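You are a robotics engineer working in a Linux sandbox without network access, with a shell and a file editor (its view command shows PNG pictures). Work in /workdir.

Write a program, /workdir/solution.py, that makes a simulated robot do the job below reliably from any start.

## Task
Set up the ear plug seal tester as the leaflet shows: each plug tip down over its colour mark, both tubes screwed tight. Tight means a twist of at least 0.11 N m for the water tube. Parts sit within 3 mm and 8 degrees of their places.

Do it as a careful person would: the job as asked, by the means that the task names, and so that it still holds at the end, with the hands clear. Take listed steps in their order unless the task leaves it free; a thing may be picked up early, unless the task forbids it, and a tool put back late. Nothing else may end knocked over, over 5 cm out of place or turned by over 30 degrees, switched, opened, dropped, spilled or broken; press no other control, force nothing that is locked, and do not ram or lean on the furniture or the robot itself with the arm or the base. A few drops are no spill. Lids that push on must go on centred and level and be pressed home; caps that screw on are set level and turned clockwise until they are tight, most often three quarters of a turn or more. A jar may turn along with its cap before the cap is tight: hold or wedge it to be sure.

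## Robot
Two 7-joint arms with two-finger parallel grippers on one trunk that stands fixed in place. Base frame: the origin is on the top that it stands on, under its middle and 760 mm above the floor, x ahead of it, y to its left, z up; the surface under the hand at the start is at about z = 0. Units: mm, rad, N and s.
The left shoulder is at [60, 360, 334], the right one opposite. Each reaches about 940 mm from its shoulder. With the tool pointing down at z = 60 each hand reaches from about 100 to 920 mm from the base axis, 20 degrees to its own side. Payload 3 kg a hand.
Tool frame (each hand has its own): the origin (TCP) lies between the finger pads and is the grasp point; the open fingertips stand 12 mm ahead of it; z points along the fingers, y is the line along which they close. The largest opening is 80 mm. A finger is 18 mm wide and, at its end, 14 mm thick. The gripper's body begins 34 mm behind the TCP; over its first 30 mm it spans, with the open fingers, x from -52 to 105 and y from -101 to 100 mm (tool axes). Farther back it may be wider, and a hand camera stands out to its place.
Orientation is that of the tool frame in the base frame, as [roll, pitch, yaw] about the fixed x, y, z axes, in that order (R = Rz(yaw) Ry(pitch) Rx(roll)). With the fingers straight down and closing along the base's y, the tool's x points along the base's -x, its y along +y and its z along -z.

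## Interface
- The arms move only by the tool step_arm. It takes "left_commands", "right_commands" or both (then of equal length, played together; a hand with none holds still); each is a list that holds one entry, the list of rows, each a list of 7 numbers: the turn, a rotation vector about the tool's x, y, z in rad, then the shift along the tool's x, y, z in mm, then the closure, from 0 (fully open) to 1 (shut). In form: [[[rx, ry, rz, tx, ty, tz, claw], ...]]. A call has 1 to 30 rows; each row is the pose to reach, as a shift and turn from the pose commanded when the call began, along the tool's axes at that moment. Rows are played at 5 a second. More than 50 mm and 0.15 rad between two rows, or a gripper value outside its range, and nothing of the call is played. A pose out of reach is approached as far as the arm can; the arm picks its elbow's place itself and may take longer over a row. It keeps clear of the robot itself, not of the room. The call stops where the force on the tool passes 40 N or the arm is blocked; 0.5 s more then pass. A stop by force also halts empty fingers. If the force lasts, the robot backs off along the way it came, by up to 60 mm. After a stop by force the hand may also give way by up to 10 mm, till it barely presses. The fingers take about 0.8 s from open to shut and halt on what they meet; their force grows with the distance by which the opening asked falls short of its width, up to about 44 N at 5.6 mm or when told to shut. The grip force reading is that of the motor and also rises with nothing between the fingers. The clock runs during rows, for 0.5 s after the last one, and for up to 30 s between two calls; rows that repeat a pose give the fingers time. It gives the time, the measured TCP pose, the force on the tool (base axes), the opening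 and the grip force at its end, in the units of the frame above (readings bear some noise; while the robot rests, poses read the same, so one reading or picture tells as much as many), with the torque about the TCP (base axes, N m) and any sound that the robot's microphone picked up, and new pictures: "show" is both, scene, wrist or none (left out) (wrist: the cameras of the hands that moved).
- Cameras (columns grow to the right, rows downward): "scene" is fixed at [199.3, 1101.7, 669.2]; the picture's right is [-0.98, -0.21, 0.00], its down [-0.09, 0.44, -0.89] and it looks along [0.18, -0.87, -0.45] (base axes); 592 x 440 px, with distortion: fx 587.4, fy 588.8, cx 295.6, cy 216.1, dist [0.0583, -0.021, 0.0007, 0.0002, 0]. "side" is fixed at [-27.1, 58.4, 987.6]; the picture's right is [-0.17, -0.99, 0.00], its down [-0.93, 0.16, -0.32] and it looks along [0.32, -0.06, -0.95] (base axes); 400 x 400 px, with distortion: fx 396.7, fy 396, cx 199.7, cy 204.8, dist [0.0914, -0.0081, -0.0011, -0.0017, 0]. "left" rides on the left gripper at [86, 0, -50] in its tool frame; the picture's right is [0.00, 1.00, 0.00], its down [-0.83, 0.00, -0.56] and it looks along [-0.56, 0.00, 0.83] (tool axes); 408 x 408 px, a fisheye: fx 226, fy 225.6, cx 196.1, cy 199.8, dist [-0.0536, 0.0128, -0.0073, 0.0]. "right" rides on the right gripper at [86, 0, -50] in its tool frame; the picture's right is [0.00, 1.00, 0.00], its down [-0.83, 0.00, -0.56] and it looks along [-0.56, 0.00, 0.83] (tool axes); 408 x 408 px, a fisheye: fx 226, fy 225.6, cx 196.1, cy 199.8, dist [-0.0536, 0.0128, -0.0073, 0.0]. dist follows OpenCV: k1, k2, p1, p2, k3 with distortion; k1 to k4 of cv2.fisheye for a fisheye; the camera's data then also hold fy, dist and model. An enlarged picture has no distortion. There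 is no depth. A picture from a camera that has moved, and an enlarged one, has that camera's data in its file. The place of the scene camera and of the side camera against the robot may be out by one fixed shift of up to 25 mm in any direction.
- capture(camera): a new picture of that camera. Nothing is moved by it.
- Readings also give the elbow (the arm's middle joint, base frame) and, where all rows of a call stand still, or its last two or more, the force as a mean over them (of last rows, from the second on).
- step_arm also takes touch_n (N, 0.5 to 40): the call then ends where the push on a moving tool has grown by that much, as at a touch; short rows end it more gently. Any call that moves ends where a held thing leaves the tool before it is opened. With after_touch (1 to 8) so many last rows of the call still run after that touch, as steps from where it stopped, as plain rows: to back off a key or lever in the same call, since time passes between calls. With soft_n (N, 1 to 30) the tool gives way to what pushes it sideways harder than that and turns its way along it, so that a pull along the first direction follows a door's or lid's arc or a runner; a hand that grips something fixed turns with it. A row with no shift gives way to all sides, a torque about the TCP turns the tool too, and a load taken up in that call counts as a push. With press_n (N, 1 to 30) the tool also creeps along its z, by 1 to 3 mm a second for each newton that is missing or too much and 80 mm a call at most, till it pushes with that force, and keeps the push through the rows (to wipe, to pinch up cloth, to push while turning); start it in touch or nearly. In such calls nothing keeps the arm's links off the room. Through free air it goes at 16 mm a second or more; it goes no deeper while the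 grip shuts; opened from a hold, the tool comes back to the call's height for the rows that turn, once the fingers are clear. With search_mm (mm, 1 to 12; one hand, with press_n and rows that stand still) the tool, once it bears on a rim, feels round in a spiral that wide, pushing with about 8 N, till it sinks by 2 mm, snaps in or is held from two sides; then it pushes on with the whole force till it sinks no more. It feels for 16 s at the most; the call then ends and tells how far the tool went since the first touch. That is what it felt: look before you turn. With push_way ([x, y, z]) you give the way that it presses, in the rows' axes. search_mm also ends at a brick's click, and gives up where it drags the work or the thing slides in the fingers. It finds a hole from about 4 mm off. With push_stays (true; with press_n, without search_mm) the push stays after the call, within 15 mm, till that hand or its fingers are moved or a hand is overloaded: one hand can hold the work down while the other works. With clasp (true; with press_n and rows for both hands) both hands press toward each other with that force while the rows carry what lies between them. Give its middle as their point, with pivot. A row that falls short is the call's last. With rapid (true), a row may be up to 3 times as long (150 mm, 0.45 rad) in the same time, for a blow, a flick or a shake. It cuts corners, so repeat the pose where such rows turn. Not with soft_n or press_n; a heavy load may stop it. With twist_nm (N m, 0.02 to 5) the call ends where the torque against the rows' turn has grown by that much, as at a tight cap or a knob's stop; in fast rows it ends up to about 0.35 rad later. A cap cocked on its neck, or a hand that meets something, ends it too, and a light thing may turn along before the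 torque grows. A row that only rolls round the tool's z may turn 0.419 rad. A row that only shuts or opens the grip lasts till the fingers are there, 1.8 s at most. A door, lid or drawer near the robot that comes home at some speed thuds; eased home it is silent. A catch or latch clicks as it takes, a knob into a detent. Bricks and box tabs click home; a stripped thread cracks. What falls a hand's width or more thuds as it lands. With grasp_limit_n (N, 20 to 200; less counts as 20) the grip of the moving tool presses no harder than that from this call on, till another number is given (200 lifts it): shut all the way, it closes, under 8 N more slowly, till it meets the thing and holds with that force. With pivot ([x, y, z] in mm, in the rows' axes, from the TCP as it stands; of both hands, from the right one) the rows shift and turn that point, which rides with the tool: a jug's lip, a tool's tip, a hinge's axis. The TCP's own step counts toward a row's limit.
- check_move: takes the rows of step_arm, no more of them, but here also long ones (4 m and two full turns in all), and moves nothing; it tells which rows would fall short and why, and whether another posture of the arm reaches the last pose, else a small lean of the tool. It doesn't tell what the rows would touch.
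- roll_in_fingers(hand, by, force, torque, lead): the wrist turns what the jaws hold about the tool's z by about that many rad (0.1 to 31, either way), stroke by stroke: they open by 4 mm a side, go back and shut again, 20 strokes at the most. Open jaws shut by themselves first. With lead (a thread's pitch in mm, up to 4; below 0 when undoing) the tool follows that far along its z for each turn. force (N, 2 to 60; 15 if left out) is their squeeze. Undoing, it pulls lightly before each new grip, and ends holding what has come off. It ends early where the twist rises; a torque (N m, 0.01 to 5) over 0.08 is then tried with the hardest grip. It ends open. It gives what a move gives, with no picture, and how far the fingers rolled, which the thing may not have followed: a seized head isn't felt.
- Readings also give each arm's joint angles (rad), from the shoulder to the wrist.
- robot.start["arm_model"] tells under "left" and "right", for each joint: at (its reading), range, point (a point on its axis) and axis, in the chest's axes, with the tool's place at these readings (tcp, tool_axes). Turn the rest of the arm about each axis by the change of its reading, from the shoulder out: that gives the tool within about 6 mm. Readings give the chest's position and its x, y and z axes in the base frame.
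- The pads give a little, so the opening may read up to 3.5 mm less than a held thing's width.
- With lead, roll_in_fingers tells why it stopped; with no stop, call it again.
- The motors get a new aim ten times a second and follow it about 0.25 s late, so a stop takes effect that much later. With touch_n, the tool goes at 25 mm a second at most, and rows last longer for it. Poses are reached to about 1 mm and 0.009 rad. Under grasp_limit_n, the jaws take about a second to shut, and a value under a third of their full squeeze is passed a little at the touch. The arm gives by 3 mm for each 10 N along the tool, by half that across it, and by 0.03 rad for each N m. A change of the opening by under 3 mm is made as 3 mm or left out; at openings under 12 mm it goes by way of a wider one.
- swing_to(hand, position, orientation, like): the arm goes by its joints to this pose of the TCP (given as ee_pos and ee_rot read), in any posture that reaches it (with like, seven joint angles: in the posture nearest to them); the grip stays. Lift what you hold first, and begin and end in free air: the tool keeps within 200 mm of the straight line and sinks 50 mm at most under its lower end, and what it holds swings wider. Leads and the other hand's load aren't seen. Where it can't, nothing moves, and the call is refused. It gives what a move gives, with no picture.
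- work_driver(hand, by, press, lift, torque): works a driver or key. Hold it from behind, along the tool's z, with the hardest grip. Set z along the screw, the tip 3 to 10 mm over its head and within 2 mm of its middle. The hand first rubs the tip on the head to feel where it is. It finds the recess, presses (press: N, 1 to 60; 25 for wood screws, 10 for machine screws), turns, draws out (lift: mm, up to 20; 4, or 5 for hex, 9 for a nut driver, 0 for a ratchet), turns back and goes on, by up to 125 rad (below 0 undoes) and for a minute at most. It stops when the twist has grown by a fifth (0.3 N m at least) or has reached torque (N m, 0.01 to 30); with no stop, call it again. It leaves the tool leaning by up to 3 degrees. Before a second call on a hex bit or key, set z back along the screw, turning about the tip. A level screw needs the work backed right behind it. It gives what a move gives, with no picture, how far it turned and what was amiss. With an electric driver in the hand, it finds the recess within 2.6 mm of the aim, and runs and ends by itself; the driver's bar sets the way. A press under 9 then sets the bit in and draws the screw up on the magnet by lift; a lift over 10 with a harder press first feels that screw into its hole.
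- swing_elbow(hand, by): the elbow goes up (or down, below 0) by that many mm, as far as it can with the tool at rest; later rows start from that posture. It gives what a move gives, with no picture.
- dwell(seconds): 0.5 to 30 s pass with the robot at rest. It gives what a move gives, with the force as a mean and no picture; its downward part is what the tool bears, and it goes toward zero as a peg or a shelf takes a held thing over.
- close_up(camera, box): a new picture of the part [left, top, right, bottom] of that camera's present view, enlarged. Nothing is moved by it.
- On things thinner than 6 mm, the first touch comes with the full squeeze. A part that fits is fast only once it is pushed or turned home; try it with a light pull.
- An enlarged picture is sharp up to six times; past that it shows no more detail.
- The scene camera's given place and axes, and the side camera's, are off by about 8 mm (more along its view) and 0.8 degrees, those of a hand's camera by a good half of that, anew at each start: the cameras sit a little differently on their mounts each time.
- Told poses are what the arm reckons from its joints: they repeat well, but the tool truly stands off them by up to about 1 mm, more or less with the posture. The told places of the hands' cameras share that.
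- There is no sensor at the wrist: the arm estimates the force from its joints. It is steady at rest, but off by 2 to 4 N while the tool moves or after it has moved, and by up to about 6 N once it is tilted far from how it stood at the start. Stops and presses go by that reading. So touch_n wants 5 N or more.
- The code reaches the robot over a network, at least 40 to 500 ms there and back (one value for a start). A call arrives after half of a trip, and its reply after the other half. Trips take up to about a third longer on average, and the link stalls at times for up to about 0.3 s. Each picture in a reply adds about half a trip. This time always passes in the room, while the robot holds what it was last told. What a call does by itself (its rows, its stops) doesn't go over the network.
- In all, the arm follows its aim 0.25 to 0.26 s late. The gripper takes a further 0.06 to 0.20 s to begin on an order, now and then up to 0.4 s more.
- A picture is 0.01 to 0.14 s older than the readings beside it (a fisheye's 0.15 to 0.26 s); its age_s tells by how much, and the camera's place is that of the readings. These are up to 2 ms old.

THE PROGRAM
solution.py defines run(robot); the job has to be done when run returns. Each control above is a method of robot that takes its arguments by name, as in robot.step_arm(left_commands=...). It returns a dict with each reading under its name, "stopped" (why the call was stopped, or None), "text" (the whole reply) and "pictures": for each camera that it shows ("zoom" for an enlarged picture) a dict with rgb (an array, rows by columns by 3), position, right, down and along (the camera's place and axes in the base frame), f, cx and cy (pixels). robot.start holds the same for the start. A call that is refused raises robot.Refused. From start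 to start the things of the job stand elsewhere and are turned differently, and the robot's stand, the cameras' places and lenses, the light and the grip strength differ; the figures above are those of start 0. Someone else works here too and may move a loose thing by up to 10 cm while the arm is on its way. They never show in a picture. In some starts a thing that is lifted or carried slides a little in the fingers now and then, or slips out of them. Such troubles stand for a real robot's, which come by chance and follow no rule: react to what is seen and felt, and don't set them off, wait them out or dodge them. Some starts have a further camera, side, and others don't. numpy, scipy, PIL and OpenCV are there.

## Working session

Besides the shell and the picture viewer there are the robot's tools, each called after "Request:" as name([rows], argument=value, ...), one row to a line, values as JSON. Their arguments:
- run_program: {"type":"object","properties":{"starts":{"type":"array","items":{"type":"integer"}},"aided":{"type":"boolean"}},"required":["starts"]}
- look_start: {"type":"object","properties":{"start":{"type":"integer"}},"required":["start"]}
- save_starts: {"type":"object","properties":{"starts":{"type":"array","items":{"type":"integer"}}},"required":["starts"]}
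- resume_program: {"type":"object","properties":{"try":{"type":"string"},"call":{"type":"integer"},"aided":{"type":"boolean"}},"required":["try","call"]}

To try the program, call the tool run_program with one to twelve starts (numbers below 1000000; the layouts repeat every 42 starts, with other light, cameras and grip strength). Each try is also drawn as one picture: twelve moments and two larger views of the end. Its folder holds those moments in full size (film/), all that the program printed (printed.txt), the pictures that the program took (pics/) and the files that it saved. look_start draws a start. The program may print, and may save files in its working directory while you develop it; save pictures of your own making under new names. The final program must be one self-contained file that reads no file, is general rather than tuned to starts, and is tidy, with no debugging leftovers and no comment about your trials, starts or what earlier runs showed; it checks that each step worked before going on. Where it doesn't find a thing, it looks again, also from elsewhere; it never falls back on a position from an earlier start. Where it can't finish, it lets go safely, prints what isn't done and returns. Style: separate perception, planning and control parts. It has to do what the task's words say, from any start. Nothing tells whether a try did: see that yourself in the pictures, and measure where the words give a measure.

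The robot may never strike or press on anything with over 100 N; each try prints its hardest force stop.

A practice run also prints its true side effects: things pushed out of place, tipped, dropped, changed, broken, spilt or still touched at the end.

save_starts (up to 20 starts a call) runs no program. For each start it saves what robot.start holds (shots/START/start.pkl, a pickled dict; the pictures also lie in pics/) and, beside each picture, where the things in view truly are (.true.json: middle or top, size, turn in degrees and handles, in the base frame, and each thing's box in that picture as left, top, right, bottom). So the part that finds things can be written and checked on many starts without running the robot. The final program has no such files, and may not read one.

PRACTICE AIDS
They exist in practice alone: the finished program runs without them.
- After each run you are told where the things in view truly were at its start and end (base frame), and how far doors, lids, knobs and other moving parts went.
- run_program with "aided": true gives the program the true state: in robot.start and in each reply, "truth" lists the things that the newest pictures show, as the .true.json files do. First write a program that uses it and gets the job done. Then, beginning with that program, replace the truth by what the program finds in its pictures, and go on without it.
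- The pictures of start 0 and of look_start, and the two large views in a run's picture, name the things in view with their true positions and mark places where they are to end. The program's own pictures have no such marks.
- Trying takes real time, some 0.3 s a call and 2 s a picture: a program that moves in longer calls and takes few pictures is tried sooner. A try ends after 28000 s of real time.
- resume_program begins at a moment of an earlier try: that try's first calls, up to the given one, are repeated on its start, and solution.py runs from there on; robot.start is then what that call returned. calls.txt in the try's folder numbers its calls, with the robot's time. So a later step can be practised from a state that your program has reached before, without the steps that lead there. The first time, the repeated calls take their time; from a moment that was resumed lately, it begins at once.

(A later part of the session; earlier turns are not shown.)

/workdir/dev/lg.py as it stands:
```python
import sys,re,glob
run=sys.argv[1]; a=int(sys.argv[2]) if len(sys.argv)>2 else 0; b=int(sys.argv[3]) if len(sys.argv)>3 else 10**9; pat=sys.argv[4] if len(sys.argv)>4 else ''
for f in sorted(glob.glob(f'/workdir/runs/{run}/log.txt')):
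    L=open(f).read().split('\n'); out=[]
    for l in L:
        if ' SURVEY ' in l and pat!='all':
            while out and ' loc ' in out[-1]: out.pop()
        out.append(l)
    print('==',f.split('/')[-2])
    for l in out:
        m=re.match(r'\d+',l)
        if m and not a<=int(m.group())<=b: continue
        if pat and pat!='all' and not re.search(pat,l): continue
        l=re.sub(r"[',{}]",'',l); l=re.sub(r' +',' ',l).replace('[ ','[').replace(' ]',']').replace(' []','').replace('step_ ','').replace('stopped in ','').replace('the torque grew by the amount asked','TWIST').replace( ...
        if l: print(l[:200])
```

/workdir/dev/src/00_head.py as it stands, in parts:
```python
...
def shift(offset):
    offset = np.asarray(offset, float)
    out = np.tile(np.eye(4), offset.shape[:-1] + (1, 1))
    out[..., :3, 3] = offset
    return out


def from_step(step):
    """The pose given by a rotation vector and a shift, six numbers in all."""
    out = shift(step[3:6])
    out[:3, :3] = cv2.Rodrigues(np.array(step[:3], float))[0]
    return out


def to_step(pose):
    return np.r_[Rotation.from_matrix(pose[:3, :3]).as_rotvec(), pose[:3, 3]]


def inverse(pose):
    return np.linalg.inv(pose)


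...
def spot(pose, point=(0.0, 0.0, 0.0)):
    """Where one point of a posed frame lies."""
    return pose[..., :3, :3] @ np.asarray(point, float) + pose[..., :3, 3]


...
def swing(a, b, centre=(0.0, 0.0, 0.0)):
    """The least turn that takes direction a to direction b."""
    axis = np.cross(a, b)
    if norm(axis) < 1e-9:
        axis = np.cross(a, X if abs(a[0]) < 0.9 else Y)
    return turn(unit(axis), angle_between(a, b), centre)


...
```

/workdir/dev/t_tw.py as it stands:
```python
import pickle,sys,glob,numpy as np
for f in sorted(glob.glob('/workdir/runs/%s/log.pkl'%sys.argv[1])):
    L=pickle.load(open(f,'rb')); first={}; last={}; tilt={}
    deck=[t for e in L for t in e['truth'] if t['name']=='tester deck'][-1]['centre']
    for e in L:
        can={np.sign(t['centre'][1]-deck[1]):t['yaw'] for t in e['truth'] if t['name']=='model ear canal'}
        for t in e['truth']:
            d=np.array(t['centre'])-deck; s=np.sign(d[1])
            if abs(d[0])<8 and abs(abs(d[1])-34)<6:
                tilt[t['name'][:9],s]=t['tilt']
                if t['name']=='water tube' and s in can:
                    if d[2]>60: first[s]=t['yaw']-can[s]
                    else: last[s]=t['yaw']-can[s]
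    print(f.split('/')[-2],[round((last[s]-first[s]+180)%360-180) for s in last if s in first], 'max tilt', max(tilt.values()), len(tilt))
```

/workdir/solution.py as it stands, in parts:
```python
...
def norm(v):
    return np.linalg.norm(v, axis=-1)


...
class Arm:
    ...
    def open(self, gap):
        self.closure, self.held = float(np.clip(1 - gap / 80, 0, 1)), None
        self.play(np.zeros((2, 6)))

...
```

```bash
cd /workdir/dev && for r in 024_start565940 022_start134 023_start44112; do python lg.py $r 0 9999 'twist_nm|TWISTED|tester deck|press_n.: 5' | tail -32 | cut -c1-135; done
```

```text
241 375 tester deck [297.6 0.8 76.9] t0 r0.43 | err [0.6 0.8 -0.1] t0 #97 yaw -0.2
249 388 tester deck [296.9 1.2 77.] t0 r0.51 | err [-0.1 1.2 -0.] t0 #99 yaw -0.0
291 456 tester deck [297.3 0.5 76.8] t0 r0.59 | err [0.3 0.5 -0.2] t0 #107 yaw -0.2
295 461 tester deck [297.4 0.6 76.8] t0 r0.52 | err [0.4 0.6 -0.2] t0 #109 yaw -0.3
305 477 tester deck [297.4 -0.2 76.8] t0 r0.56 | err [0.4 -0.2 -0.2] t0 #111 yaw -0.2
321 504 tester deck [297.4 0.1 76.9] t0 r0.58 | err [0.4 0.1 -0.1] t0 #115 yaw -0.2
325 509 tester deck [297.5 0.2 76.9] t0 r0.55 | err [0.5 0.2 -0.1] t0 #117 yaw -0.1
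333 522 tester deck [297.6 0.2 76.9] t0 r0.56 | err [0.6 0.2 -0.1] t0 #119 yaw -0.1
351 554 tester deck [296.4 0.2 76.8] t0 r0.58 | err [-0.6 0.2 -0.2] t0 #123 yaw -0.3
355 559 tester deck [296.5 0.2 76.8] t0 r0.59 | err [-0.5 0.2 -0.2] t0 #125 yaw -0.4
363 572 tester deck [296.7 0.2 76.8] t0 r0.56 | err [-0.3 0.2 -0.2] t0 #127 yaw -0.3
381 606 tester deck [297. -1.7 77.] t0 r0.40 | err [0. -1.7 0.] t0 #131 yaw -0.2
385 611 tester deck [297.2 -2.1 77.] t0 r0.43 | err [0.2 -2.1 -0.] t0 #133 yaw -0.1
389 620 l press_n: 5 [296.8 33.8 143.0] [-0.1 0.6 6.2] [0.18 0.04 -0.06] 32.9 q7 -0.65
396 641 l twist_nm: 0.2 [297.1 34.1 141.4] [1.1 -0.8 0.3] [0.21 0.04 -0.14] 33.1 q7 -3.12
402 657 l twist_nm: 0.2 [297.1 33.8 139.9] [0.4 -0.3 0.5] [0.08 0.06 -0.12] 33.5 q7 -3.13
408 676 l twist_nm: 0.2 [297.5 34.1 138.7] [0.5 -0.6 -0.2] [0.08 -0.01 -0.2] 32.6 q7 -3.13
414 691 l twist_nm: 0.2 [297.2 34.3 137.9] [-1.5 -2.4 -0.1] [0.22 -0.06 -0.2] 33.5 q7 -1.81 [row 24: TWIST]
415 692 l twist_nm: 0.2 [297.3 34.3 137.7] [-1.4 -1.1 -0.3] [0.19 -0.09 0.02] 33.5 q7 -1.84 [row 4: TWIST]
417 696 TWISTED left 0.61
420 699 tester deck [297.2 -0.1 76.9] t0 r0.58 | err [0.2 -0.1 -0.1] t0 #135 yaw -0.6
439 734 tester deck [297.5 -0.3 77.] t0 r0.61 | err [0.5 -0.3 -0.] t0 #139 yaw -0.6
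443 739 tester deck [297.9 -0.2 76.9] t0 r0.58 | err [0.9 -0.2 -0.1] t0 #141 yaw -0.7
447 748 l press_n: 5 [296.8 -34.0 144.2] [-0.4 2.0 4.6] [-0.06 0.03 -0.03] 32.6 q7 -1.55
454 768 l twist_nm: 0.2 [297.6 -34.3 142.6] [-0.6 0.2 0.0] [0.14 -0.09 0.02] 33.5 q7 -2.24 [row 27: TWIST]
455 771 l twist_nm: 0.2 [297.8 -34.1 142.2] [0.0 0.0 0.1] [0.01 -0.12 -0.06] 33.5 q7 -2.48
461 788 l twist_nm: 0.2 [297.3 -34.5 141.3] [0.7 -0.1 -0.3] [0.09 0.1 -0.08] 32.5 q7 -3.07
467 804 l twist_nm: 0.2 [297.3 -34.9 140.0] [0.7 0.6 3.7] [0.05 -0.05 -0.1] 33.5 q7 -3.09
473 819 l twist_nm: 0.2 [297.4 -33.9 137.8] [0.7 0.3 0.4] [0.15 -0.01 -0.35] 32.5 q7 -2.55 [row 28: TWIST]
474 820 l twist_nm: 0.2 [297.3 -33.9 137.8] [0.1 -0.4 0.1] [0.21 -0.12 -0.05] 32.5 q7 -2.57 [row 3: TWIST]
476 824 TWISTED left 0.81
479 827 tester deck [299. 0. 77.1] t0 r0.52 | err [0. -1. 0.1] t0 #143 yaw -5.3
399 602 l twist_nm: 0.2 [297.6 34.2 138.5] [-0.6 0.6 1.1] [-0.31 0.01 -0.06] 33.4 q7 -3.15
405 616 l twist_nm: 0.2 [297.2 33.5 137.4] [0.5 0.4 0.3] [-0.1 0.15 -0.01] 33.1 q7 -1.05 [row 19: TWIST]
406 617 l twist_nm: 0.2 [297.2 33.5 137.4] [-0.3 -0.2 -0.2] [0.03 0.18 -0.1] 33.1 q7 -1.09 [row 4: TWIST]
414 626 TWISTED left 0.17
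424 638 TWISTED left 0.33
427 641 tester deck [297.5 0.1 77.] t0 r0.51 | err [0.5 0.1 -0.] t0 #106 yaw -0.7
444 663 tester deck [297.6 0.2 76.9] t0 r0.62 | err [0.6 0.2 -0.1] t0 #110 yaw -0.5
448 667 tester deck [297.5 0.1 76.9] t0 r0.60 | err [0.5 0.1 -0.1] t0 #112 yaw -0.5
452 675 l press_n: 5 [297.4 -34.5 144.2] [-0.3 -0.4 3.7] [0.05 0.15 0.14] 32.7 q7 -1.57
459 689 l twist_nm: 0.2 [296.7 -33.5 142.8] [0.9 1.6 -0.4] [-0.19 0.13 0.11] 33.6 q7 -0.10 [row 14: TWIST]
460 692 l twist_nm: 0.2 [296.7 -33.5 142.7] [0.4 0.0 -0.8] [-0.07 -0.01 0.07] 33.6 q7 -0.34
466 707 l twist_nm: 0.2 [297.1 -33.9 140.9] [1.1 -0.1 0.7] [-0.01 0.05 0.11] 32.7 q7 -3.08
472 722 l twist_nm: 0.2 [296.7 -33.2 139.3] [-0.1 -1.5 -0.3] [-0.19 -0.05 -0.02] 33.8 q7 -3.10
478 732 l twist_nm: 0.2 [296.8 -33.6 139.2] [0.1 -1.0 -0.1] [0.0 0.02 0.14] 33.1 q7 0.96 [row 6: TWIST]
479 735 l twist_nm: 0.2 [296.8 -33.5 139.1] [1.2 0.6 -0.9] [-0.13 0.04 0.07] 33.1 q7 0.72
485 753 l twist_nm: 0.2 [297.1 -33.6 137.1] [0.1 -0.7 0.0] [0.08 0.04 0.07] 33.8 q7 -3.05
491 762 l twist_nm: 0.2 [297.1 -33.8 137.4] [-1.1 -0.2 0.5] [-0.08 -0.09 0.0] 32.7 q7 1.70 [row 3: TWIST]
492 764 l twist_nm: 0.2 [297.0 -33.8 137.4] [0.5 -0.5 0.1] [0.02 0.07 0.03] 32.7 q7 1.66 [row 4: TWIST]
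500 773 TWISTED left 0.17
510 784 TWISTED left 0.08
520 795 TWISTED left 0.06
526 804 l twist_nm: 0.2 [296.8 -34.5 137.6] [1.9 0.8 0.4] [-0.1 0.18 0.07] 33.6 q7 1.91 [row 2: TWIST]
527 808 l twist_nm: 0.2 [296.5 -34.1 137.5] [0.3 -0.5 0.0] [-0.1 0.04 -0.04] 33.4 q7 1.71 [row 12: TWIST]
535 818 TWISTED left 0.09
545 829 TWISTED left 0.11
555 841 TWISTED left 0.18
561 850 l twist_nm: 0.2 [296.7 -34.4 137.7] [2.0 0.2 0.6] [-0.04 0.08 0.01] 33.8 q7 1.89 [row 2: TWIST]
562 851 l twist_nm: 0.2 [296.7 -34.4 137.7] [0.7 0.0 -0.1] [-0.07 0.08 0.11] 33.8 q7 1.87 [row 3: TWIST]
570 860 TWISTED left 0.18
580 871 TWISTED left 0.22
590 882 TWISTED left 0.25
593 885 tester deck [297. -0.1 77.] t0 r0.47 | err [0. -0.1 -0.] t0 #114 yaw -0.7
284 515 tester deck [297.4 0.2 76.9] t0 r0.60 | err [0.4 0.2 -0.1] t0 #95 yaw -0.1
288 526 l press_n: 5 [296.9 34.4 143.7] [1.5 3.4 6.0] [-0.33 0.25 0.29] 32.7 q7 -2.21
295 547 l twist_nm: 0.2 [297.4 34.2 141.5] [2.3 -1.4 0.0] [0.08 0.26 0.31] 33.2 q7 -3.14
301 565 l twist_nm: 0.2 [297.9 34.0 140.1] [2.7 0.4 -1.0] [-0.16 0.27 0.25] 33.5 q7 -3.14
307 581 l twist_nm: 0.2 [296.9 34.0 139.6] [0.8 0.0 -0.7] [-0.13 0.07 0.25] 32.9 q7 -0.40 [row 15: TWIST]
308 585 l twist_nm: 0.2 [297.3 34.2 139.3] [2.0 0.6 -0.1] [-0.27 0.22 0.24] 32.9 q7 -0.65
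314 601 l twist_nm: 0.2 [297.7 33.8 138.7] [1.9 0.5 0.1] [-0.16 0.28 0.42] 32.7 q7 -0.95 [row 19: TWIST]
315 604 l twist_nm: 0.2 [297.7 33.8 138.6] [2.0 0.7 -0.8] [-0.34 0.18 0.17] 32.7 q7 -1.20
321 618 l twist_nm: 0.2 [297.3 34.2 138.1] [2.4 -0.3 -0.9] [0.08 0.26 0.18] 32.7 q7 0.45 [row 10: TWIST]
322 623 l twist_nm: 0.2 [297.7 34.2 137.9] [1.3 0.1 -0.8] [-0.13 0.26 0.3] 32.7 q7 0.21
328 636 l twist_nm: 0.2 [296.7 34.1 137.3] [2.0 -0.5 -0.5] [-0.16 0.17 0.32] 33.2 q7 0.72 [row 9: TWIST]
329 640 l twist_nm: 0.2 [297.0 34.1 137.2] [1.7 1.3 -0.2] [-0.35 0.36 0.23] 33.2 q7 0.55 [row 11: TWIST]
331 644 TWISTED left 0.18
335 651 TWISTED left 0.34
338 655 tester deck [297.3 -0.2 77.] t0 r0.46 | err [0.3 -0.2 0.] t0 #97 yaw -0.2
354 685 tester deck [297.1 -0.6 76.9] t0 r0.59 | err [0.1 -0.6 -0.1] t0 #101 yaw -0.4
358 690 tester deck [297.5 -0.4 76.9] t0 r0.61 | err [0.5 -0.4 -0.1] t0 #103 yaw -0.5
362 701 l press_n: 5 [297.5 -34.3 144.1] [2.7 3.1 5.4] [-0.11 0.23 0.39] 32.9 q7 -1.57
369 722 l twist_nm: 0.2 [297.5 -34.3 142.1] [1.9 0.5 0.6] [-0.12 0.2 0.27] 33.5 q7 -2.26 [row 26: TWIST]
370 724 l twist_nm: 0.2 [297.5 -34.4 142.1] [2.0 1.1 0.1] [-0.18 0.19 0.5] 33.5 q7 -2.35 [row 5: TWIST]
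376 743 l twist_nm: 0.2 [296.9 -34.5 141.2] [3.1 1.1 0.2] [0.07 0.04 0.11] 33.5 q7 -3.11
382 759 l twist_nm: 0.2 [297.3 -34.1 139.4] [1.3 1.5 0.1] [-0.34 0.2 0.14] 33.5 q7 -0.42 [row 15: TWIST]
383 764 l twist_nm: 0.2 [297.4 -34.1 139.4] [2.3 0.8 -1.3] [-0.4 0.24 0.31] 33.5 q7 -0.63 [row 12: TWIST]
385 768 TWISTED left 0.01
389 775 TWISTED left 0.00
393 782 TWISTED left 0.13
397 790 TWISTED left -0.02
403 809 l twist_nm: 0.2 [297.5 -34.5 138.0] [2.7 1.1 -1.4] [-0.05 0.06 0.01] 32.7 q7 -3.10
409 823 l twist_nm: 0.2 [296.7 -34.4 137.2] [2.9 -0.4 -0.2] [-0.05 0.04 -0.05] 33.5 q7 0.48 [row 9: TWIST]
410 824 l twist_nm: 0.2 [296.5 -34.1 137.0] [2.8 0.4 0.0] [-0.21 0.16 0.09] 33.5 q7 0.47 [row 3: TWIST]
412 828 TWISTED left 0.34
415 832 tester deck [296.9 -0.5 76.9] t0 r0.51 | err [-0.1 -0.5 -0.1] t0 #105 yaw -0.5
```

```bash
cd /workdir/dev && ls -t | head -50 | tr '\n' ' '; grep -l "resume\|robot.start" *.py | tr '\n' ' '; ls ../runs | cut -c1-3 | uniq -c | tr '\n' ' '; sed -n '451,455p' ../runs/022_start134/calls.txt; sed -n '446,450p' ../runs/024_start565940/calls.txt; sed -n '361,365p' ../runs/023_start44112/calls.txt; python t_tw.py '022*' | tr '\n' ';'
```

```text
tail.py t_tw.py t_r.py t_plan.py pr1.py t_end.py an9.py an8.py an7.py an6.py an5.py an4.py an3.py an2.py red.py mktiles.py cupm2.py cupm.py mkset.py t_drop.py t_36.py t_why.py t_top.py t_head.py an1.py s.py t_chk.py exp1.py lg.py ed.py lint.py mkdev.sh src lib.py t_az.py v_det.py t_det.py t_col.py dims2.py t_near.py dims.py t_cal.py old exp_ctl.py collect.py meas2.py meas1.py mkexp.sh ov.py cal0.py base_ctl.py collect.py exp_ctl.py       1 004       1 005       1 006       1 007       1 008       1 009       1 010       4 011      10 012       2 013       4 014       2 015       8 016       1 017       4 018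      10 019       1 020       1 021      12 022      12 023      12 024      12 025 451 672.9 s step_arm
452 675.0 s step_arm
453 676.2 s step_arm
454 677.4 s step_arm
455 679.5 s step_arm
446 745.5 s step_arm
447 747.9 s step_arm
448 749.3 s step_arm
449 750.7 s step_arm
450 753.0 s step_arm
361 698.2 s step_arm
362 700.9 s step_arm
363 702.5 s step_arm
364 704.1 s step_arm
365 706.7 s step_arm
022_start131 [0, 0] max tilt 0 8;022_start133 [-1, 0] max tilt 0 8;022_start134 [-2, 0] max tilt 0 8;022_start137 [-1, 0] max tilt 0 8;022_start140 [-2, -1] max tilt 0 8;022_start150 [0, -1] max tilt 0 8;022_start155 [-1, -1] max tilt 0 8;022_start162 [-1, -1] max tilt 0 8;022_start163 [0, 0] max tilt 0 8;022_start166 [0, -2] max tilt 0 8;022_start170 [0, 1] max tilt 0 8;022_start171 [-1, -2] max tilt 0 8;
```

```bash
cd /workdir/dev && cp ../solution.py final_v1.py && cat > exp2.py <<'E'
import numpy as np
np.set_printoptions(precision=2, suppress=True, linewidth=200)
def run(robot):
    R = dict(robot.start); C = [1.0]; out = []
    def play(rows, **k):
        r = robot.step_arm(left_commands=[[[*map(float, s), C[0]] for s in rows]], **k); R.update(r); return r
    def opn():
        C[0] = 1 - 44 / 80; play(np.zeros((2, 6)))
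    def shut(f):
        C[0] = 1.0; play(np.zeros((2, 6)), grasp_limit_n=f)
    def tz(): return R['left_torque'][2]
    def truth():
        T = robot.close_up(camera='left', box=[100, 150, 300, 350])['truth']; p = np.array(R['left_ee_pos'])
        t = min((t for t in T if t['name'] == 'water tube'), key=lambda t: np.linalg.norm(p - t['centre']))
        d = [x['yaw'] for x in T if x['name'] == 'tester deck']
        return 'tube z %s yaw %s deck %s' % (t['centre'][2], t['yaw'], d)
    def back():
        opn(); b = R['left_joint angles'][6] - 2.3
        for _ in range(2): play(np.outer(np.arange(1, 9) / 16, [0, 0, b, 0, 0, 0]))
    screw = np.array([0, 0, 1, 0, 0, 2 / (2 * np.pi)])
    out.append(truth())
    for s in range(5):
        back(); shut(20); f = R['left_finger_force']
        r = play(np.outer(np.linspace(0, 5.3, 31)[1:], screw if s < 4 else [0, 0, 1, 0, 0, 0]))
        out.append('stroke %d F %.1f z %.1f %s' % (s, f, R['left_ee_pos'][2], truth()))
        for k in range(2):
            a = tz(); opn(); b = tz(); play([[0, 0, -0.25, 0, 0, 0]]); shut(20); c = tz()
            play(np.outer([1, 2, 3, 4, 5, 5, 5], [0, 0, 0.022, 0, 0, 0])); d = tz()
            robot.dwell(seconds=1); e = robot.dwell(seconds=1)['left_torque'][2]
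            out[-1] += ' | %.2f>%.2f s%.2f l%.2f d%.2f' % (a, b, c, d, e)
    back()
    for f in (20, 30, 200):
        for k in range(5):
            shut(f); c = tz(); g = R['left_finger_gap']
            play(np.outer([1, 2, 3, 4, 5, 5, 5], [0, 0, 0.022, 0, 0, 0])); d = tz(); F = R['left_finger_force']
            e = robot.dwell(seconds=1)['left_torque'][2]
            opn(); b = tz(); b2 = robot.dwell(seconds=1)['left_torque'][2]
            out.append('proof %d F %.1f gap %.1f shut %.2f load %.2f %.2f open %.2f %.2f => %.2f %s' % (f, F, g, c, d, e, b, b2, d - b, truth()))
    open('out.txt', 'w').write('\n'.join(out) + '\n')
E
cp exp2.py ../solution.py
```

```text
(no output)
```

Request:
resume_program(try="022_start134", call=453, aided=true)

```text
start 134: the program ran to its end; ended at 945 s after 184 calls; force stops 0; side effects: tester tube is still touched; tester cup does not stay where it was left; tester canal does not stay where it was left; picture: runs/026_start134/film.png
truly, at the start (base frame, mm): tester deck middle [361.0, 247.0, 26.0], turned -95.0 degrees; drip cup middle [223.0, 362.0, 25.0], turned 11.0 degrees; model ear canal middle [473.0, -116.0, 11.0], turned -90.0 degrees; test ear plug middle [209.0, -297.0, 24.0], turned 144.0 degrees; drip cup middle [188.0, 26.0, 24.0], turned 11.0 degrees; model ear canal middle [209.0, -184.0, 24.0], turned 110.0 degrees; test ear plug middle [191.0, -128.0, 15.0], turned 117.0 degrees; water tube middle [396.0, 19.0, 46.0], turned -45.0 degrees; water tube middle [262.0, -332.0, 46.0], turned -117.0 degrees; laptop power plug middle [463.0, -468.0, 78.0], turned -154.0 degrees; usb plug middle [540.0, -426.0, 47.0], turned -154.0 degrees; slash key middle [502.0, -505.0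, 78.0], slid to -0.0 (shut 0.0, open 1.0); enter key middle [521.0, -502.0, 71.0], slid to -0.0 (shut 0.0, open 1.0); camera cable middle [414.0, -531.0, 132.0]; laptop power button middle [470.0, -524.0, 91.0], slid to -0.0 (shut 0.0, open 1.0); right key middle [552.0, -481.0, 58.0], slid to -0.0 (shut 0.0, open 1.0)
truly, at the end (base frame, mm): tester deck middle [299.0, -53.0, 86.0], turned -145.0 degrees; drip cup middle [274.0, -70.0, 42.0], turned 62.0 degrees; model ear canal middle [272.0, -73.0, 87.0], turned -10.0 degrees; test ear plug middle [327.0, -36.0, 107.0], turned 111.0 degrees; drip cup middle [330.0, -32.0, 47.0], turned 30.0 degrees; model ear canal middle [327.0, -34.0, 94.0], turned 26.0 degrees; test ear plug middle [271.0, -75.0, 100.0], turned 72.0 degrees; water tube middle [271.0, -78.0, 119.0], turned -70.0 degrees; water tube middle [326.0, -39.0, 128.0], turned 154.0 degrees; tester stand middle [300.0, -49.0, 54.0], turned -145.0 degrees; blue parts board middle [324.0, 0.0, 14.0], turned -90.0 degrees; camera swivel arm middle [306.0, -585.0, 383.0], turned to -0.0 degrees (shut -90.0, open 90.0); camera head middle [303.0, -595.0, 386.0], turned to -0.0 degrees (shut -45.0, open 45.0); tester leaflet middle [560.0, 135.0, 133.0], turned -90.0 degrees; pocket camera middle [300.0, -601.0, 334.0], turned -112.0 degrees; mobile phone middle [253.0, -654.0, 324.0], turned -112.0 degrees
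truly, parts that move: slash key slides from 0 (shut) to 1 (open) mm: -0 at the start, -0 to -0 on the way, -0 at the end; enter key slides from 0 (shut) to 1 (open) mm: -0 at the start, -0 to -0 on the way, -0 at the end; laptop power button slides from 0 (shut) to 1 (open) mm: -0 at the start, -0 to -0 on the way, -0 at the end; right key slides from 0 (shut) to 1 (open) mm: -0 at the start, -0 to -0 on the way, -0 at the end; laptop lid turns from 0 (shut) to 135 (open) degrees: 113.5 at the start, 113.5 to 113.5 on the way, 113.5 at the end; delete key slides from 0 (shut) to 1 (open) mm: -0 at the start, -0 to -0 on the way, -0 at the end; ear plug case lid turns from 0 (shut) to 170 (open) degrees: 26 at the start, 26 to 26 on the way, 26 at the end; right mouse button slides from 0 (shut) to 1 (open) mm: -0 at the start, -0 to -0 on the way, -0 at the end
```

Request:
resume_program(try="024_start565940", call=448, aided=true)

```text
start 565940: the program ran to its end; ended at 1090 s after 184 calls; force stops 0; side effects: tester tube is still touched; tester plug black does not stay where it was left; tester cup does not stay where it was left; tester canal does not stay where it was left; picture: runs/027_start565940/film.png
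truly, at the start (base frame, mm): tester deck middle [355.0, 230.0, 24.0], turned -126.0 degrees; drip cup middle [213.0, 289.0, 29.0], turned -66.0 degrees; model ear canal middle [375.0, 19.0, 24.0], turned -16.0 degrees; test ear plug middle [440.0, -260.0, 24.0], turned 125.0 degrees; drip cup middle [230.0, 154.0, 29.0], turned 168.0 degrees; model ear canal middle [321.0, -346.0, 24.0], turned -96.0 degrees; test ear plug middle [199.0, 58.0, 15.0], turned -66.0 degrees; water tube middle [371.0, -221.0, 46.0], turned 125.0 degrees; water tube middle [249.0, -318.0, 46.0], turned -73.0 degrees; tester leaflet middle [560.0, 135.0, 133.0], turned -90.0 degrees; ear plug case lid middle [653.0, -137.0, 28.0], turned to 26.0 degrees (shut 0.0, open 170.0); ear plug case middle [656.0, -136.0, 8.0], turned -73.0 degrees; three-flange ear plug middle [709.0, -181.0, 6.0], turned 68.0 degrees; three-flange ear plug middle [687.0, -71.0, 6.0], turned -67.0 degrees; usb plug middle [540.0, -426.0, 47.0], turned -154.0 degrees; ballpoint pen middle [690.0, -381.0, 5.0], turned 3.0 degrees
truly, at the end (base frame, mm): tester deck middle [297.0, -24.0, 83.0], turned -131.0 degrees; drip cup middle [275.0, -53.0, 45.0], turned -151.0 degrees; model ear canal middle [274.0, -49.0, 90.0], turned -29.0 degrees; test ear plug middle [317.0, 4.0, 99.0], turned 91.0 degrees; drip cup middle [319.0, -2.0, 42.0], turned -106.0 degrees; model ear canal middle [318.0, 2.0, 86.0], turned -120.0 degrees; test ear plug middle [272.0, -47.0, 103.0], turned -88.0 degrees; water tube middle [316.0, 7.0, 118.0], turned 68.0 degrees; water tube middle [271.0, -45.0, 121.0], turned -84.0 degrees; tester stand middle [295.0, -25.0, 52.0], turned -131.0 degrees; blue parts board middle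 [325.0, 0.0, 14.0], turned -90.0 degrees; camera swivel arm middle [306.0, -585.0, 383.0], turned to -0.0 degrees (shut -90.0, open 90.0); camera head middle [303.0, -595.0, 386.0], turned to -0.0 degrees (shut -45.0, open 45.0); tester leaflet middle [560.0, 135.0, 133.0], turned -90.0 degrees; pocket camera middle [300.0, -601.0, 334.0], turned -112.0 degrees; mobile phone middle [253.0, -654.0, 324.0], turned -112.0 degrees
truly, parts that move: ear plug case lid turns from 0 (shut) to 170 (open) degrees: 26 at the start, 26 to 26 on the way, 26 at the end; camera swivel arm turns from -90 (shut) to 90 (open) degrees: -0 at the start, -0 to -0 on the way, -0 at the end; camera head turns from -45 (shut) to 45 (open) degrees: -0 at the start, -0 to -0 on the way, -0 at the end; right mouse button slides from 0 (shut) to 1 (open) mm: -0 at the start, -0 to -0 on the way, -0 at the end; mouse wheel turns from 0 (shut) to 360 (open) degrees: -0 at the start, -0 to -0 on the way, -0 at the end; left mouse button slides from 0 (shut) to 1 (open) mm: -0 at the start, -0 to -0 on the way, -0 at the end; laptop power button slides from 0 (shut) to 1 (open) mm: -0 at the start, -0 to -0 on the way, -0 at the end; right key slides from 0 (shut) to 1 (open) mm: -0 at the start, -0 to -0 on the way, -0 at the end
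```

```bash
cd /workdir && cp dev/final_v1.py solution.py; for f in $(ls -tr runs/*/out.txt | tail -2); do echo $f; cat $f; done
```

```text
runs/026_start134/out.txt
tube z 120.0 yaw -15.0 deck [-90.0]
stroke 0 F 19.8 z 141.8 tube z 118.0 yaw 41.0 deck [-90.0] | -0.05>-0.03 s0.12 l0.01 d0.00 | 0.01>0.01 s0.04 l0.07 d0.08
stroke 1 F 20.1 z 140.2 tube z 117.0 yaw 85.0 deck [-90.0] | 0.04>0.04 s0.15 l0.07 d0.07 | 0.07>0.07 s0.11 l-0.06 d-0.07
stroke 2 F 19.9 z 139.2 tube z 115.0 yaw 129.0 deck [-90.0] | 0.00>-0.03 s0.03 l0.09 d0.09 | 0.09>0.11 s0.04 l0.05 d0.04
stroke 3 F 20.5 z 138.4 tube z 116.0 yaw -18.0 deck [-92.0] | 0.39>0.19 s0.15 l0.57 d0.50 | 0.57>0.07 s0.07 l0.30 d0.21
stroke 4 F 20.4 z 138.7 tube z 117.0 yaw -22.0 deck [-97.0] | 0.06>0.17 s0.18 l0.10 d0.11 | 0.10>0.08 s0.04 l0.23 d0.24
proof 20 F 12.7 gap 0.0 shut -0.05 load 0.12 0.12 open -0.08 -0.06 => 0.20 tube z 120.0 yaw -55.0 deck [-128.0]
proof 20 F 15.7 gap 0.0 shut 0.16 load 0.25 0.25 open -0.14 -0.14 => 0.39 tube z 120.0 yaw -53.0 deck [-126.0]
proof 20 F 16.2 gap 0.0 shut 0.06 load 0.14 0.13 open 0.00 0.02 => 0.14 tube z 120.0 yaw -53.0 deck [-126.0]
proof 20 F 16.1 gap 0.0 shut 0.14 load 0.03 0.03 open 0.07 0.08 => -0.04 tube z 120.0 yaw -53.0 deck [-126.0]
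proof 20 F 16.0 gap 0.0 shut 0.22 load 0.04 0.05 open 0.06 0.04 => -0.02 tube z 119.0 yaw -53.0 deck [-126.0]
proof 30 F 15.5 gap 0.0 shut -0.03 load 0.06 0.06 open 0.10 0.10 => -0.04 tube z 114.0 yaw -54.0 deck [-129.0]
proof 30 F 14.2 gap 0.0 shut 0.07 load 0.02 0.02 open 0.09 0.08 => -0.07 tube z 114.0 yaw -54.0 deck [-129.0]
proof 30 F 14.6 gap 0.0 shut 0.05 load 0.13 0.13 open 0.17 0.17 => -0.04 tube z 114.0 yaw -54.0 deck [-129.0]
proof 30 F 14.7 gap 0.0 shut 0.12 load 0.07 0.07 open 0.09 0.08 => -0.02 tube z 114.0 yaw -54.0 deck [-129.0]
proof 30 F 16.1 gap 0.0 shut 0.11 load 0.10 0.09 open 0.02 0.02 => 0.08 tube z 114.0 yaw -55.0 deck [-129.0]
proof 200 F 15.5 gap 0.0 shut 0.06 load 0.00 -0.01 open 0.05 0.05 => -0.05 tube z 114.0 yaw -61.0 deck [-136.0]
proof 200 F 14.3 gap 0.0 shut 0.10 load 0.13 0.13 open 0.41 0.40 => -0.28 tube z 120.0 yaw 170.0 deck [-143.0]
proof 200 F 15.5 gap 0.0 shut 0.13 load 0.13 0.13 open 0.34 0.33 => -0.21 tube z 129.0 yaw 167.0 deck [-146.0]
proof 200 F 10.0 gap 0.0 shut 0.23 load 0.32 0.29 open 0.20 0.20 => 0.12 tube z 130.0 yaw -171.0 deck [-144.0]
proof 200 F 16.2 gap 0.0 shut 0.06 load 0.44 0.36 open 0.19 0.21 => 0.25 tube z 128.0 yaw 154.0 deck [-145.0]
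runs/027_start565940/out.txt
tube z 120.0 yaw -44.0 deck [-91.0]
stroke 0 F 19.6 z 142.8 tube z 119.0 yaw 13.0 deck [-90.0] | -0.01>-0.14 s0.06 l-0.06 d-0.05 | -0.06>-0.05 s-0.08 l-0.07 d-0.07
stroke 1 F 19.0 z 141.3 tube z 117.0 yaw 57.0 deck [-90.0] | -0.02>-0.04 s0.01 l-0.07 d-0.07 | -0.07>-0.09 s0.02 l-0.07 d-0.06
stroke 2 F 18.2 z 139.4 tube z 115.0 yaw 100.0 deck [-90.0] | -0.12>-0.07 s-0.18 l0.04 d0.03 | 0.04>0.04 s-0.11 l-0.14 d-0.14
stroke 3 F 19.0 z 139.7 tube z 116.0 yaw -47.0 deck [-94.0] | 0.27>-0.23 s-0.09 l0.42 d0.35 | 0.42>-0.04 s-0.17 l0.11 d0.05
stroke 4 F 17.3 z 139.8 tube z 116.0 yaw -50.0 deck [-96.0] | -0.02>-0.08 s-0.03 l0.04 d0.04 | 0.04>0.02 s-0.10 l-0.01 d0.00
proof 20 F 30.1 gap 0.0 shut -0.23 load -0.09 -0.11 open -0.31 -0.28 => 0.22 tube z 120.0 yaw -70.0 deck [-114.0]
proof 20 F 27.4 gap 0.0 shut 0.03 load -0.06 -0.08 open -0.10 -0.10 => 0.04 tube z 120.0 yaw -70.0 deck [-115.0]
proof 20 F 3.1 gap 0.0 shut 0.10 load 0.04 0.06 open -0.07 -0.07 => 0.11 tube z 120.0 yaw -70.0 deck [-115.0]
proof 20 F 7.6 gap 0.0 shut -0.05 load -0.11 -0.10 open 0.02 0.03 => -0.13 tube z 119.0 yaw -68.0 deck [-114.0]
proof 20 F 0.1 gap 0.0 shut -0.02 load -0.03 -0.04 open -0.04 -0.05 => 0.01 tube z 114.0 yaw -70.0 deck [-116.0]
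proof 30 F 30.2 gap 0.0 shut 0.05 load -0.11 -0.11 open 0.06 0.06 => -0.17 tube z 114.0 yaw -70.0 deck [-116.0]
proof 30 F 2.9 gap 0.0 shut -0.08 load 0.02 0.02 open -0.02 -0.01 => 0.04 tube z 114.0 yaw -70.0 deck [-116.0]
proof 30 F 5.1 gap 0.0 shut 0.01 load -0.04 -0.04 open -0.08 -0.08 => 0.04 tube z 114.0 yaw -70.0 deck [-117.0]
proof 30 F 22.3 gap 0.0 shut 0.00 load 0.04 0.03 open -0.02 -0.02 => 0.06 tube z 114.0 yaw -71.0 deck [-118.0]
proof 30 F 26.4 gap 0.0 shut -0.02 load -0.12 -0.13 open 0.21 0.22 => -0.33 tube z 120.0 yaw -73.0 deck [-120.0]
proof 200 F 30.5 gap 0.0 shut 0.02 load -0.05 -0.06 open -0.03 -0.03 => -0.02 tube z 120.0 yaw -74.0 deck [-120.0]
proof 200 F 30.3 gap 0.0 shut 0.05 load 0.04 0.03 open -0.02 -0.03 => 0.06 tube z 120.0 yaw -73.0 deck [-120.0]
proof 200 F 29.6 gap 0.0 shut -0.07 load -0.02 -0.02 open -0.13 -0.12 => 0.11 tube z 121.0 yaw -76.0 deck [-123.0]
proof 200 F 30.5 gap 0.0 shut -0.06 load -0.05 -0.04 open 0.11 0.12 => -0.16 tube z 120.0 yaw -80.0 deck [-127.0]
proof 200 F 29.0 gap 0.0 shut 0.07 load 0.00 0.00 open -0.07 -0.08 => 0.07 tube z 122.0 yaw -84.0 deck [-131.0]
```

```bash
cd /workdir/dev && cat > exp3.py <<'E'
def run(robot):
    R = dict(robot.start); C = [1.0]; out = []; rng = np.random.default_rng(1); S = {}
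    def play(rows, **k):
        r = robot.step_arm(left_commands=[[[*map(float, s), C[0]] for s in rows]], **k); R.update(r); return not r['stopped']
    def pose(): return from_step([*Rotation.from_euler('xyz', R['left_ee_rot']).as_rotvec(), *R['left_ee_pos']])
    def opn():
        C[0] = 1 - 44 / 80; play(np.zeros((2, 6)))
    def shut(f):
        C[0] = 1.0; play(np.zeros((2, 6)), grasp_limit_n=f); assert R['left_finger_gap'] > 30
    def tz(): return R['left_torque'][2]
    def q7(): return R['left_joint angles'][6]
    def truth():
        T = robot.close_up(camera='left', box=[40, 80, 360, 400])['truth']; p = np.array(R['left_ee_pos'])
        t = min((t for t in T if t['name'] == 'water tube'), key=lambda t: np.linalg.norm(p - t['centre']))
        Y_ = {(x['name'], bool(norm((np.array(x['centre']) - t['centre'])[:2]) < 15)): x['yaw'] for x in T if x is not t and x['name'] in ('tester deck', 'model ear canal', 'water tube', 'tester stand', 'test ear plug')}
        old = S.get('y', Y_); d = np.mean([(Y_[k] - old[k] + 180) % 360 - 180 for k in Y_ if k in old]); S['y'] = Y_; S['c'] = np.array(t['centre'])
        return '[st %.1f rel %d z%d]' % (d, (t['yaw'] - Y_['tester deck', False]) % 360, t['centre'][2])
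    def back(to):
        opn(); b = q7() - to
        for _ in range(2): play(np.outer(np.arange(1, 9) / 16, [0, 0, b, 0, 0, 0]))
        truth(); up = swing(pose()[:3, 2], -Z, spot(pose())) @ pose()
        play([to_step(inverse(pose()) @ shift(S['c'] + 23.5 * Z - spot(up)) @ up)] * 3)
    screw = np.array([0, 0, 1, 0, 0, 2 / (2 * np.pi)])
    try:
        out.append(truth())
        for s in range(3):
            back(2.3); shut(200); play(np.outer(np.linspace(0, 5.3, 31)[1:], screw)); out.append(truth())
        for cyc, (v, f, lim) in enumerate([(0.18, 200, 0.2), (0.06, 200, 0.3), (0.18, 20, 0.2), (0.06, 20, 0.3)] * 3):
            back(2.0 + rng.uniform(0, 0.52)); shut(f); line = 'v%.2f f%d gap %.1f' % (v, f, R['left_finger_gap'])
            while q7() > -2.5:
                n = int(min(30, (q7() + 3) / v))
                if not play(np.outer(np.arange(1, n + 1) * v, screw), twist_nm=lim):
                    line += ' stop' + truth()
                    if not play(np.outer(np.linspace(0, 0.25, 13)[1:], screw), twist_nm=0.2):
                        line += ' creep' + truth(); break
            for step in (0.05, 0.08, 0.11):
                if C[0] < 1: shut(f)
                play(np.outer(np.array([1, 2, 3, 4, 5, 5, 5]) / 5, [0, 0, step, 0, 0, 0])); a = tz(); g = R['left_finger_gap']; opn()
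                line += ' | %.2f g%.1f' % (a - tz(), g) + truth()
            out.append(line)
            shut(200); play(np.outer(np.linspace(0, -rng.uniform(1, 1.5), 16)[1:], screw)); out[-1] += ' undo' + truth()
        opn()
    finally:
        open('out.txt', 'w').write('\n'.join(out) + '\n')
E
cat src/00_head.py exp3.py > ../solution.py
```

```text
(no output)
```

Request:
resume_program(try="024_start565940", call=448, aided=true)

```text
start 565940: the program ran to its end; ended at 1258 s after 317 calls; force stops 0; side effects: none; picture: runs/028_start565940/film.png
truly, at the start (base frame, mm): tester deck middle [355.0, 230.0, 24.0], turned -126.0 degrees; drip cup middle [213.0, 289.0, 29.0], turned -66.0 degrees; model ear canal middle [375.0, 19.0, 24.0], turned -16.0 degrees; test ear plug middle [440.0, -260.0, 24.0], turned 125.0 degrees; drip cup middle [230.0, 154.0, 29.0], turned 168.0 degrees; model ear canal middle [321.0, -346.0, 24.0], turned -96.0 degrees; test ear plug middle [199.0, 58.0, 15.0], turned -66.0 degrees; water tube middle [371.0, -221.0, 46.0], turned 125.0 degrees; water tube middle [249.0, -318.0, 46.0], turned -73.0 degrees; tester leaflet middle [560.0, 135.0, 133.0], turned -90.0 degrees; ear plug case lid middle [653.0, -137.0, 28.0], turned to 26.0 degrees (shut 0.0, open 170.0); ear plug case middle [656.0, -136.0, 8.0], turned -73.0 degrees; three-flange ear plug middle [709.0, -181.0, 6.0], turned 68.0 degrees; three-flange ear plug middle [687.0, -71.0, 6.0], turned -67.0 degrees; usb plug middle [540.0, -426.0, 47.0], turned -154.0 degrees; ballpoint pen middle [690.0, -381.0, 5.0], turned 3.0 degrees
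truly, at the end (base frame, mm): tester deck middle [298.0, 0.0, 77.0], turned -98.0 degrees; drip cup middle [294.0, -34.0, 38.0], turned -118.0 degrees; model ear canal middle [293.0, -34.0, 82.0], turned -7.0 degrees; test ear plug middle [303.0, 33.0, 95.0], turned 120.0 degrees; drip cup middle [303.0, 34.0, 38.0], turned -71.0 degrees; model ear canal middle [303.0, 33.0, 82.0], turned -86.0 degrees; test ear plug middle [294.0, -34.0, 95.0], turned -70.0 degrees; water tube middle [303.0, 33.0, 114.0], turned 101.0 degrees; water tube middle [293.0, -34.0, 115.0], turned 21.0 degrees; tester stand middle [296.0, 0.0, 47.0], turned -99.0 degrees; blue parts board middle [325.0, 0.0, 14.0], turned -90.0 degrees; camera swivel arm middle [306.0, -585.0, 383.0], turned to -0.0 degrees (shut -90.0, open 90.0); camera head middle [303.0, -595.0, 386.0], turned to -0.0 degrees (shut -45.0, open 45.0); tester leaflet middle [560.0, 135.0, 133.0], turned -90.0 degrees; pocket camera middle [300.0, -601.0, 334.0], turned -112.0 degrees; mobile phone middle [253.0, -654.0, 324.0], turned -112.0 degrees
truly, parts that move: ear plug case lid turns from 0 (shut) to 170 (open) degrees: 26 at the start, 26 to 26 on the way, 26 at the end; camera swivel arm turns from -90 (shut) to 90 (open) degrees: -0 at the start, -0 to -0 on the way, -0 at the end; camera head turns from -45 (shut) to 45 (open) degrees: -0 at the start, -0 to -0 on the way, -0 at the end
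```

```bash
cd /workdir && cp dev/final_v1.py solution.py; for f in $(ls -tr runs/*/out.txt | tail -1); do echo $f; cat $f; done
```

```text
runs/028_start565940/out.txt
[st 0.0 rel 47 z120]
[st 0.1 rel 103 z118]
[st 0.1 rel 159 z117]
[st 0.0 rel 216 z115]
v0.18 f200 gap 33.1 stop[st 0.1 rel 53 z114] creep[st 0.0 rel 52 z114] | 0.15 g33.1[st -0.6 rel 50 z114] | 0.50 g33.1[st -0.1 rel 47 z114] | 0.64 g33.5[st -0.3 rel 47 z114] undo[st 0.7 rel 130 z115]
v0.06 f200 gap 33.5 stop[st 0.0 rel 48 z114] creep[st -0.6 rel 47 z114] | 0.46 g33.4[st -0.1 rel 47 z114] | 0.24 g33.0[st 0.0 rel 47 z114] | 0.75 g32.5[st -0.4 rel 46 z114] undo[st 0.4 rel 131 z115]
v0.18 f20 gap 33.1 stop[st 0.4 rel 47 z114] creep[st -0.4 rel 47 z114] | 0.35 g33.1[st -0.3 rel 46 z114] | 0.40 g33.5[st 0.0 rel 46 z114] | 0.26 g33.7[st 0.0 rel 46 z114] undo[st 0.6 rel 116 z115]
v0.06 f20 gap 32.8 stop[st -0.1 rel 63 z114] creep[st -0.4 rel 55 z114] | 0.18 g32.8[st 0.0 rel 52 z114] | 0.19 g32.8[st 0.0 rel 48 z114] | 0.48 g33.0[st 0.0 rel 46 z114] undo[st 0.4 rel 115 z115]
v0.18 f200 gap 33.0 stop[st -0.1 rel 92 z114] stop[st 0.3 rel 59 z114] creep[st -0.6 rel 47 z114] | 0.25 g32.6[st 0.0 rel 46 z114] | 1.02 g32.5[st -0.7 rel 47 z114] | 0.79 g32.9[st -2.9 rel 47 z114] undo[st 0.4 rel 104 z115]
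v0.06 f200 gap 33.4 stop[st 0.3 rel 65 z114] creep[st -0.3 rel 63 z114] | 0.10 g33.4[st -0.4 rel 61 z114] | 0.11 g33.4[st 0.0 rel 57 z114] | 0.20 g33.4[st 0.0 rel 51 z114] undo[st 0.6 rel 105 z114]
v0.18 f20 gap 33.7 stop[st 0.1 rel 50 z114] creep[st -0.1 rel 49 z114] | 0.13 g33.7[st -0.6 rel 47 z114] | 0.19 g33.7[st 0.0 rel 47 z114] | 0.21 g33.5[st 0.0 rel 47 z114] undo[st 0.3 rel 116 z115]
v0.06 f20 gap 33.4 stop[st 0.4 rel 47 z114] creep[st 0.0 rel 47 z114] | 0.13 g33.0[st -0.6 rel 47 z114] | 0.39 g32.8[st 0.0 rel 47 z114] | 0.33 g33.4[st 0.0 rel 47 z114] undo[st 0.1 rel 117 z115]
v0.18 f200 gap 33.0 stop[st -1.9 rel 51 z114] creep[st 0.0 rel 49 z114] | 0.27 g32.6[st -0.7 rel 48 z114] | 0.85 g32.9[st -0.7 rel 46 z114] | 0.56 g33.4[st -0.6 rel 47 z114] undo[st 0.6 rel 115 z115]
v0.06 f200 gap 33.4 stop[st 0.3 rel 55 z114] creep[st -0.9 rel 54 z114] | 0.21 g33.4[st 0.0 rel 51 z114] | 0.19 g33.4[st 0.0 rel 47 z114] | 0.33 g33.0[st 0.0 rel 47 z114] undo[st 0.9 rel 111 z114]
v0.18 f20 gap 33.7 stop[st 0.0 rel 54 z114] creep[st -0.6 rel 47 z114] | 0.29 g33.7[st -0.3 rel 47 z114] | 0.14 g33.4[st -0.1 rel 47 z114] | 0.10 g32.8[st 0.0 rel 47 z114] undo[st 0.9 rel 111 z114]
v0.06 f20 gap 33.7 stop[st -0.1 rel 52 z114] creep[st 0.1 rel 51 z114] | 0.11 g33.7[st -0.9 rel 50 z114] | 0.26 g33.7[st 0.0 rel 47 z114] | 0.21 g33.5[st 0.0 rel 47 z114] undo[st 0.9 rel 119 z115]
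```

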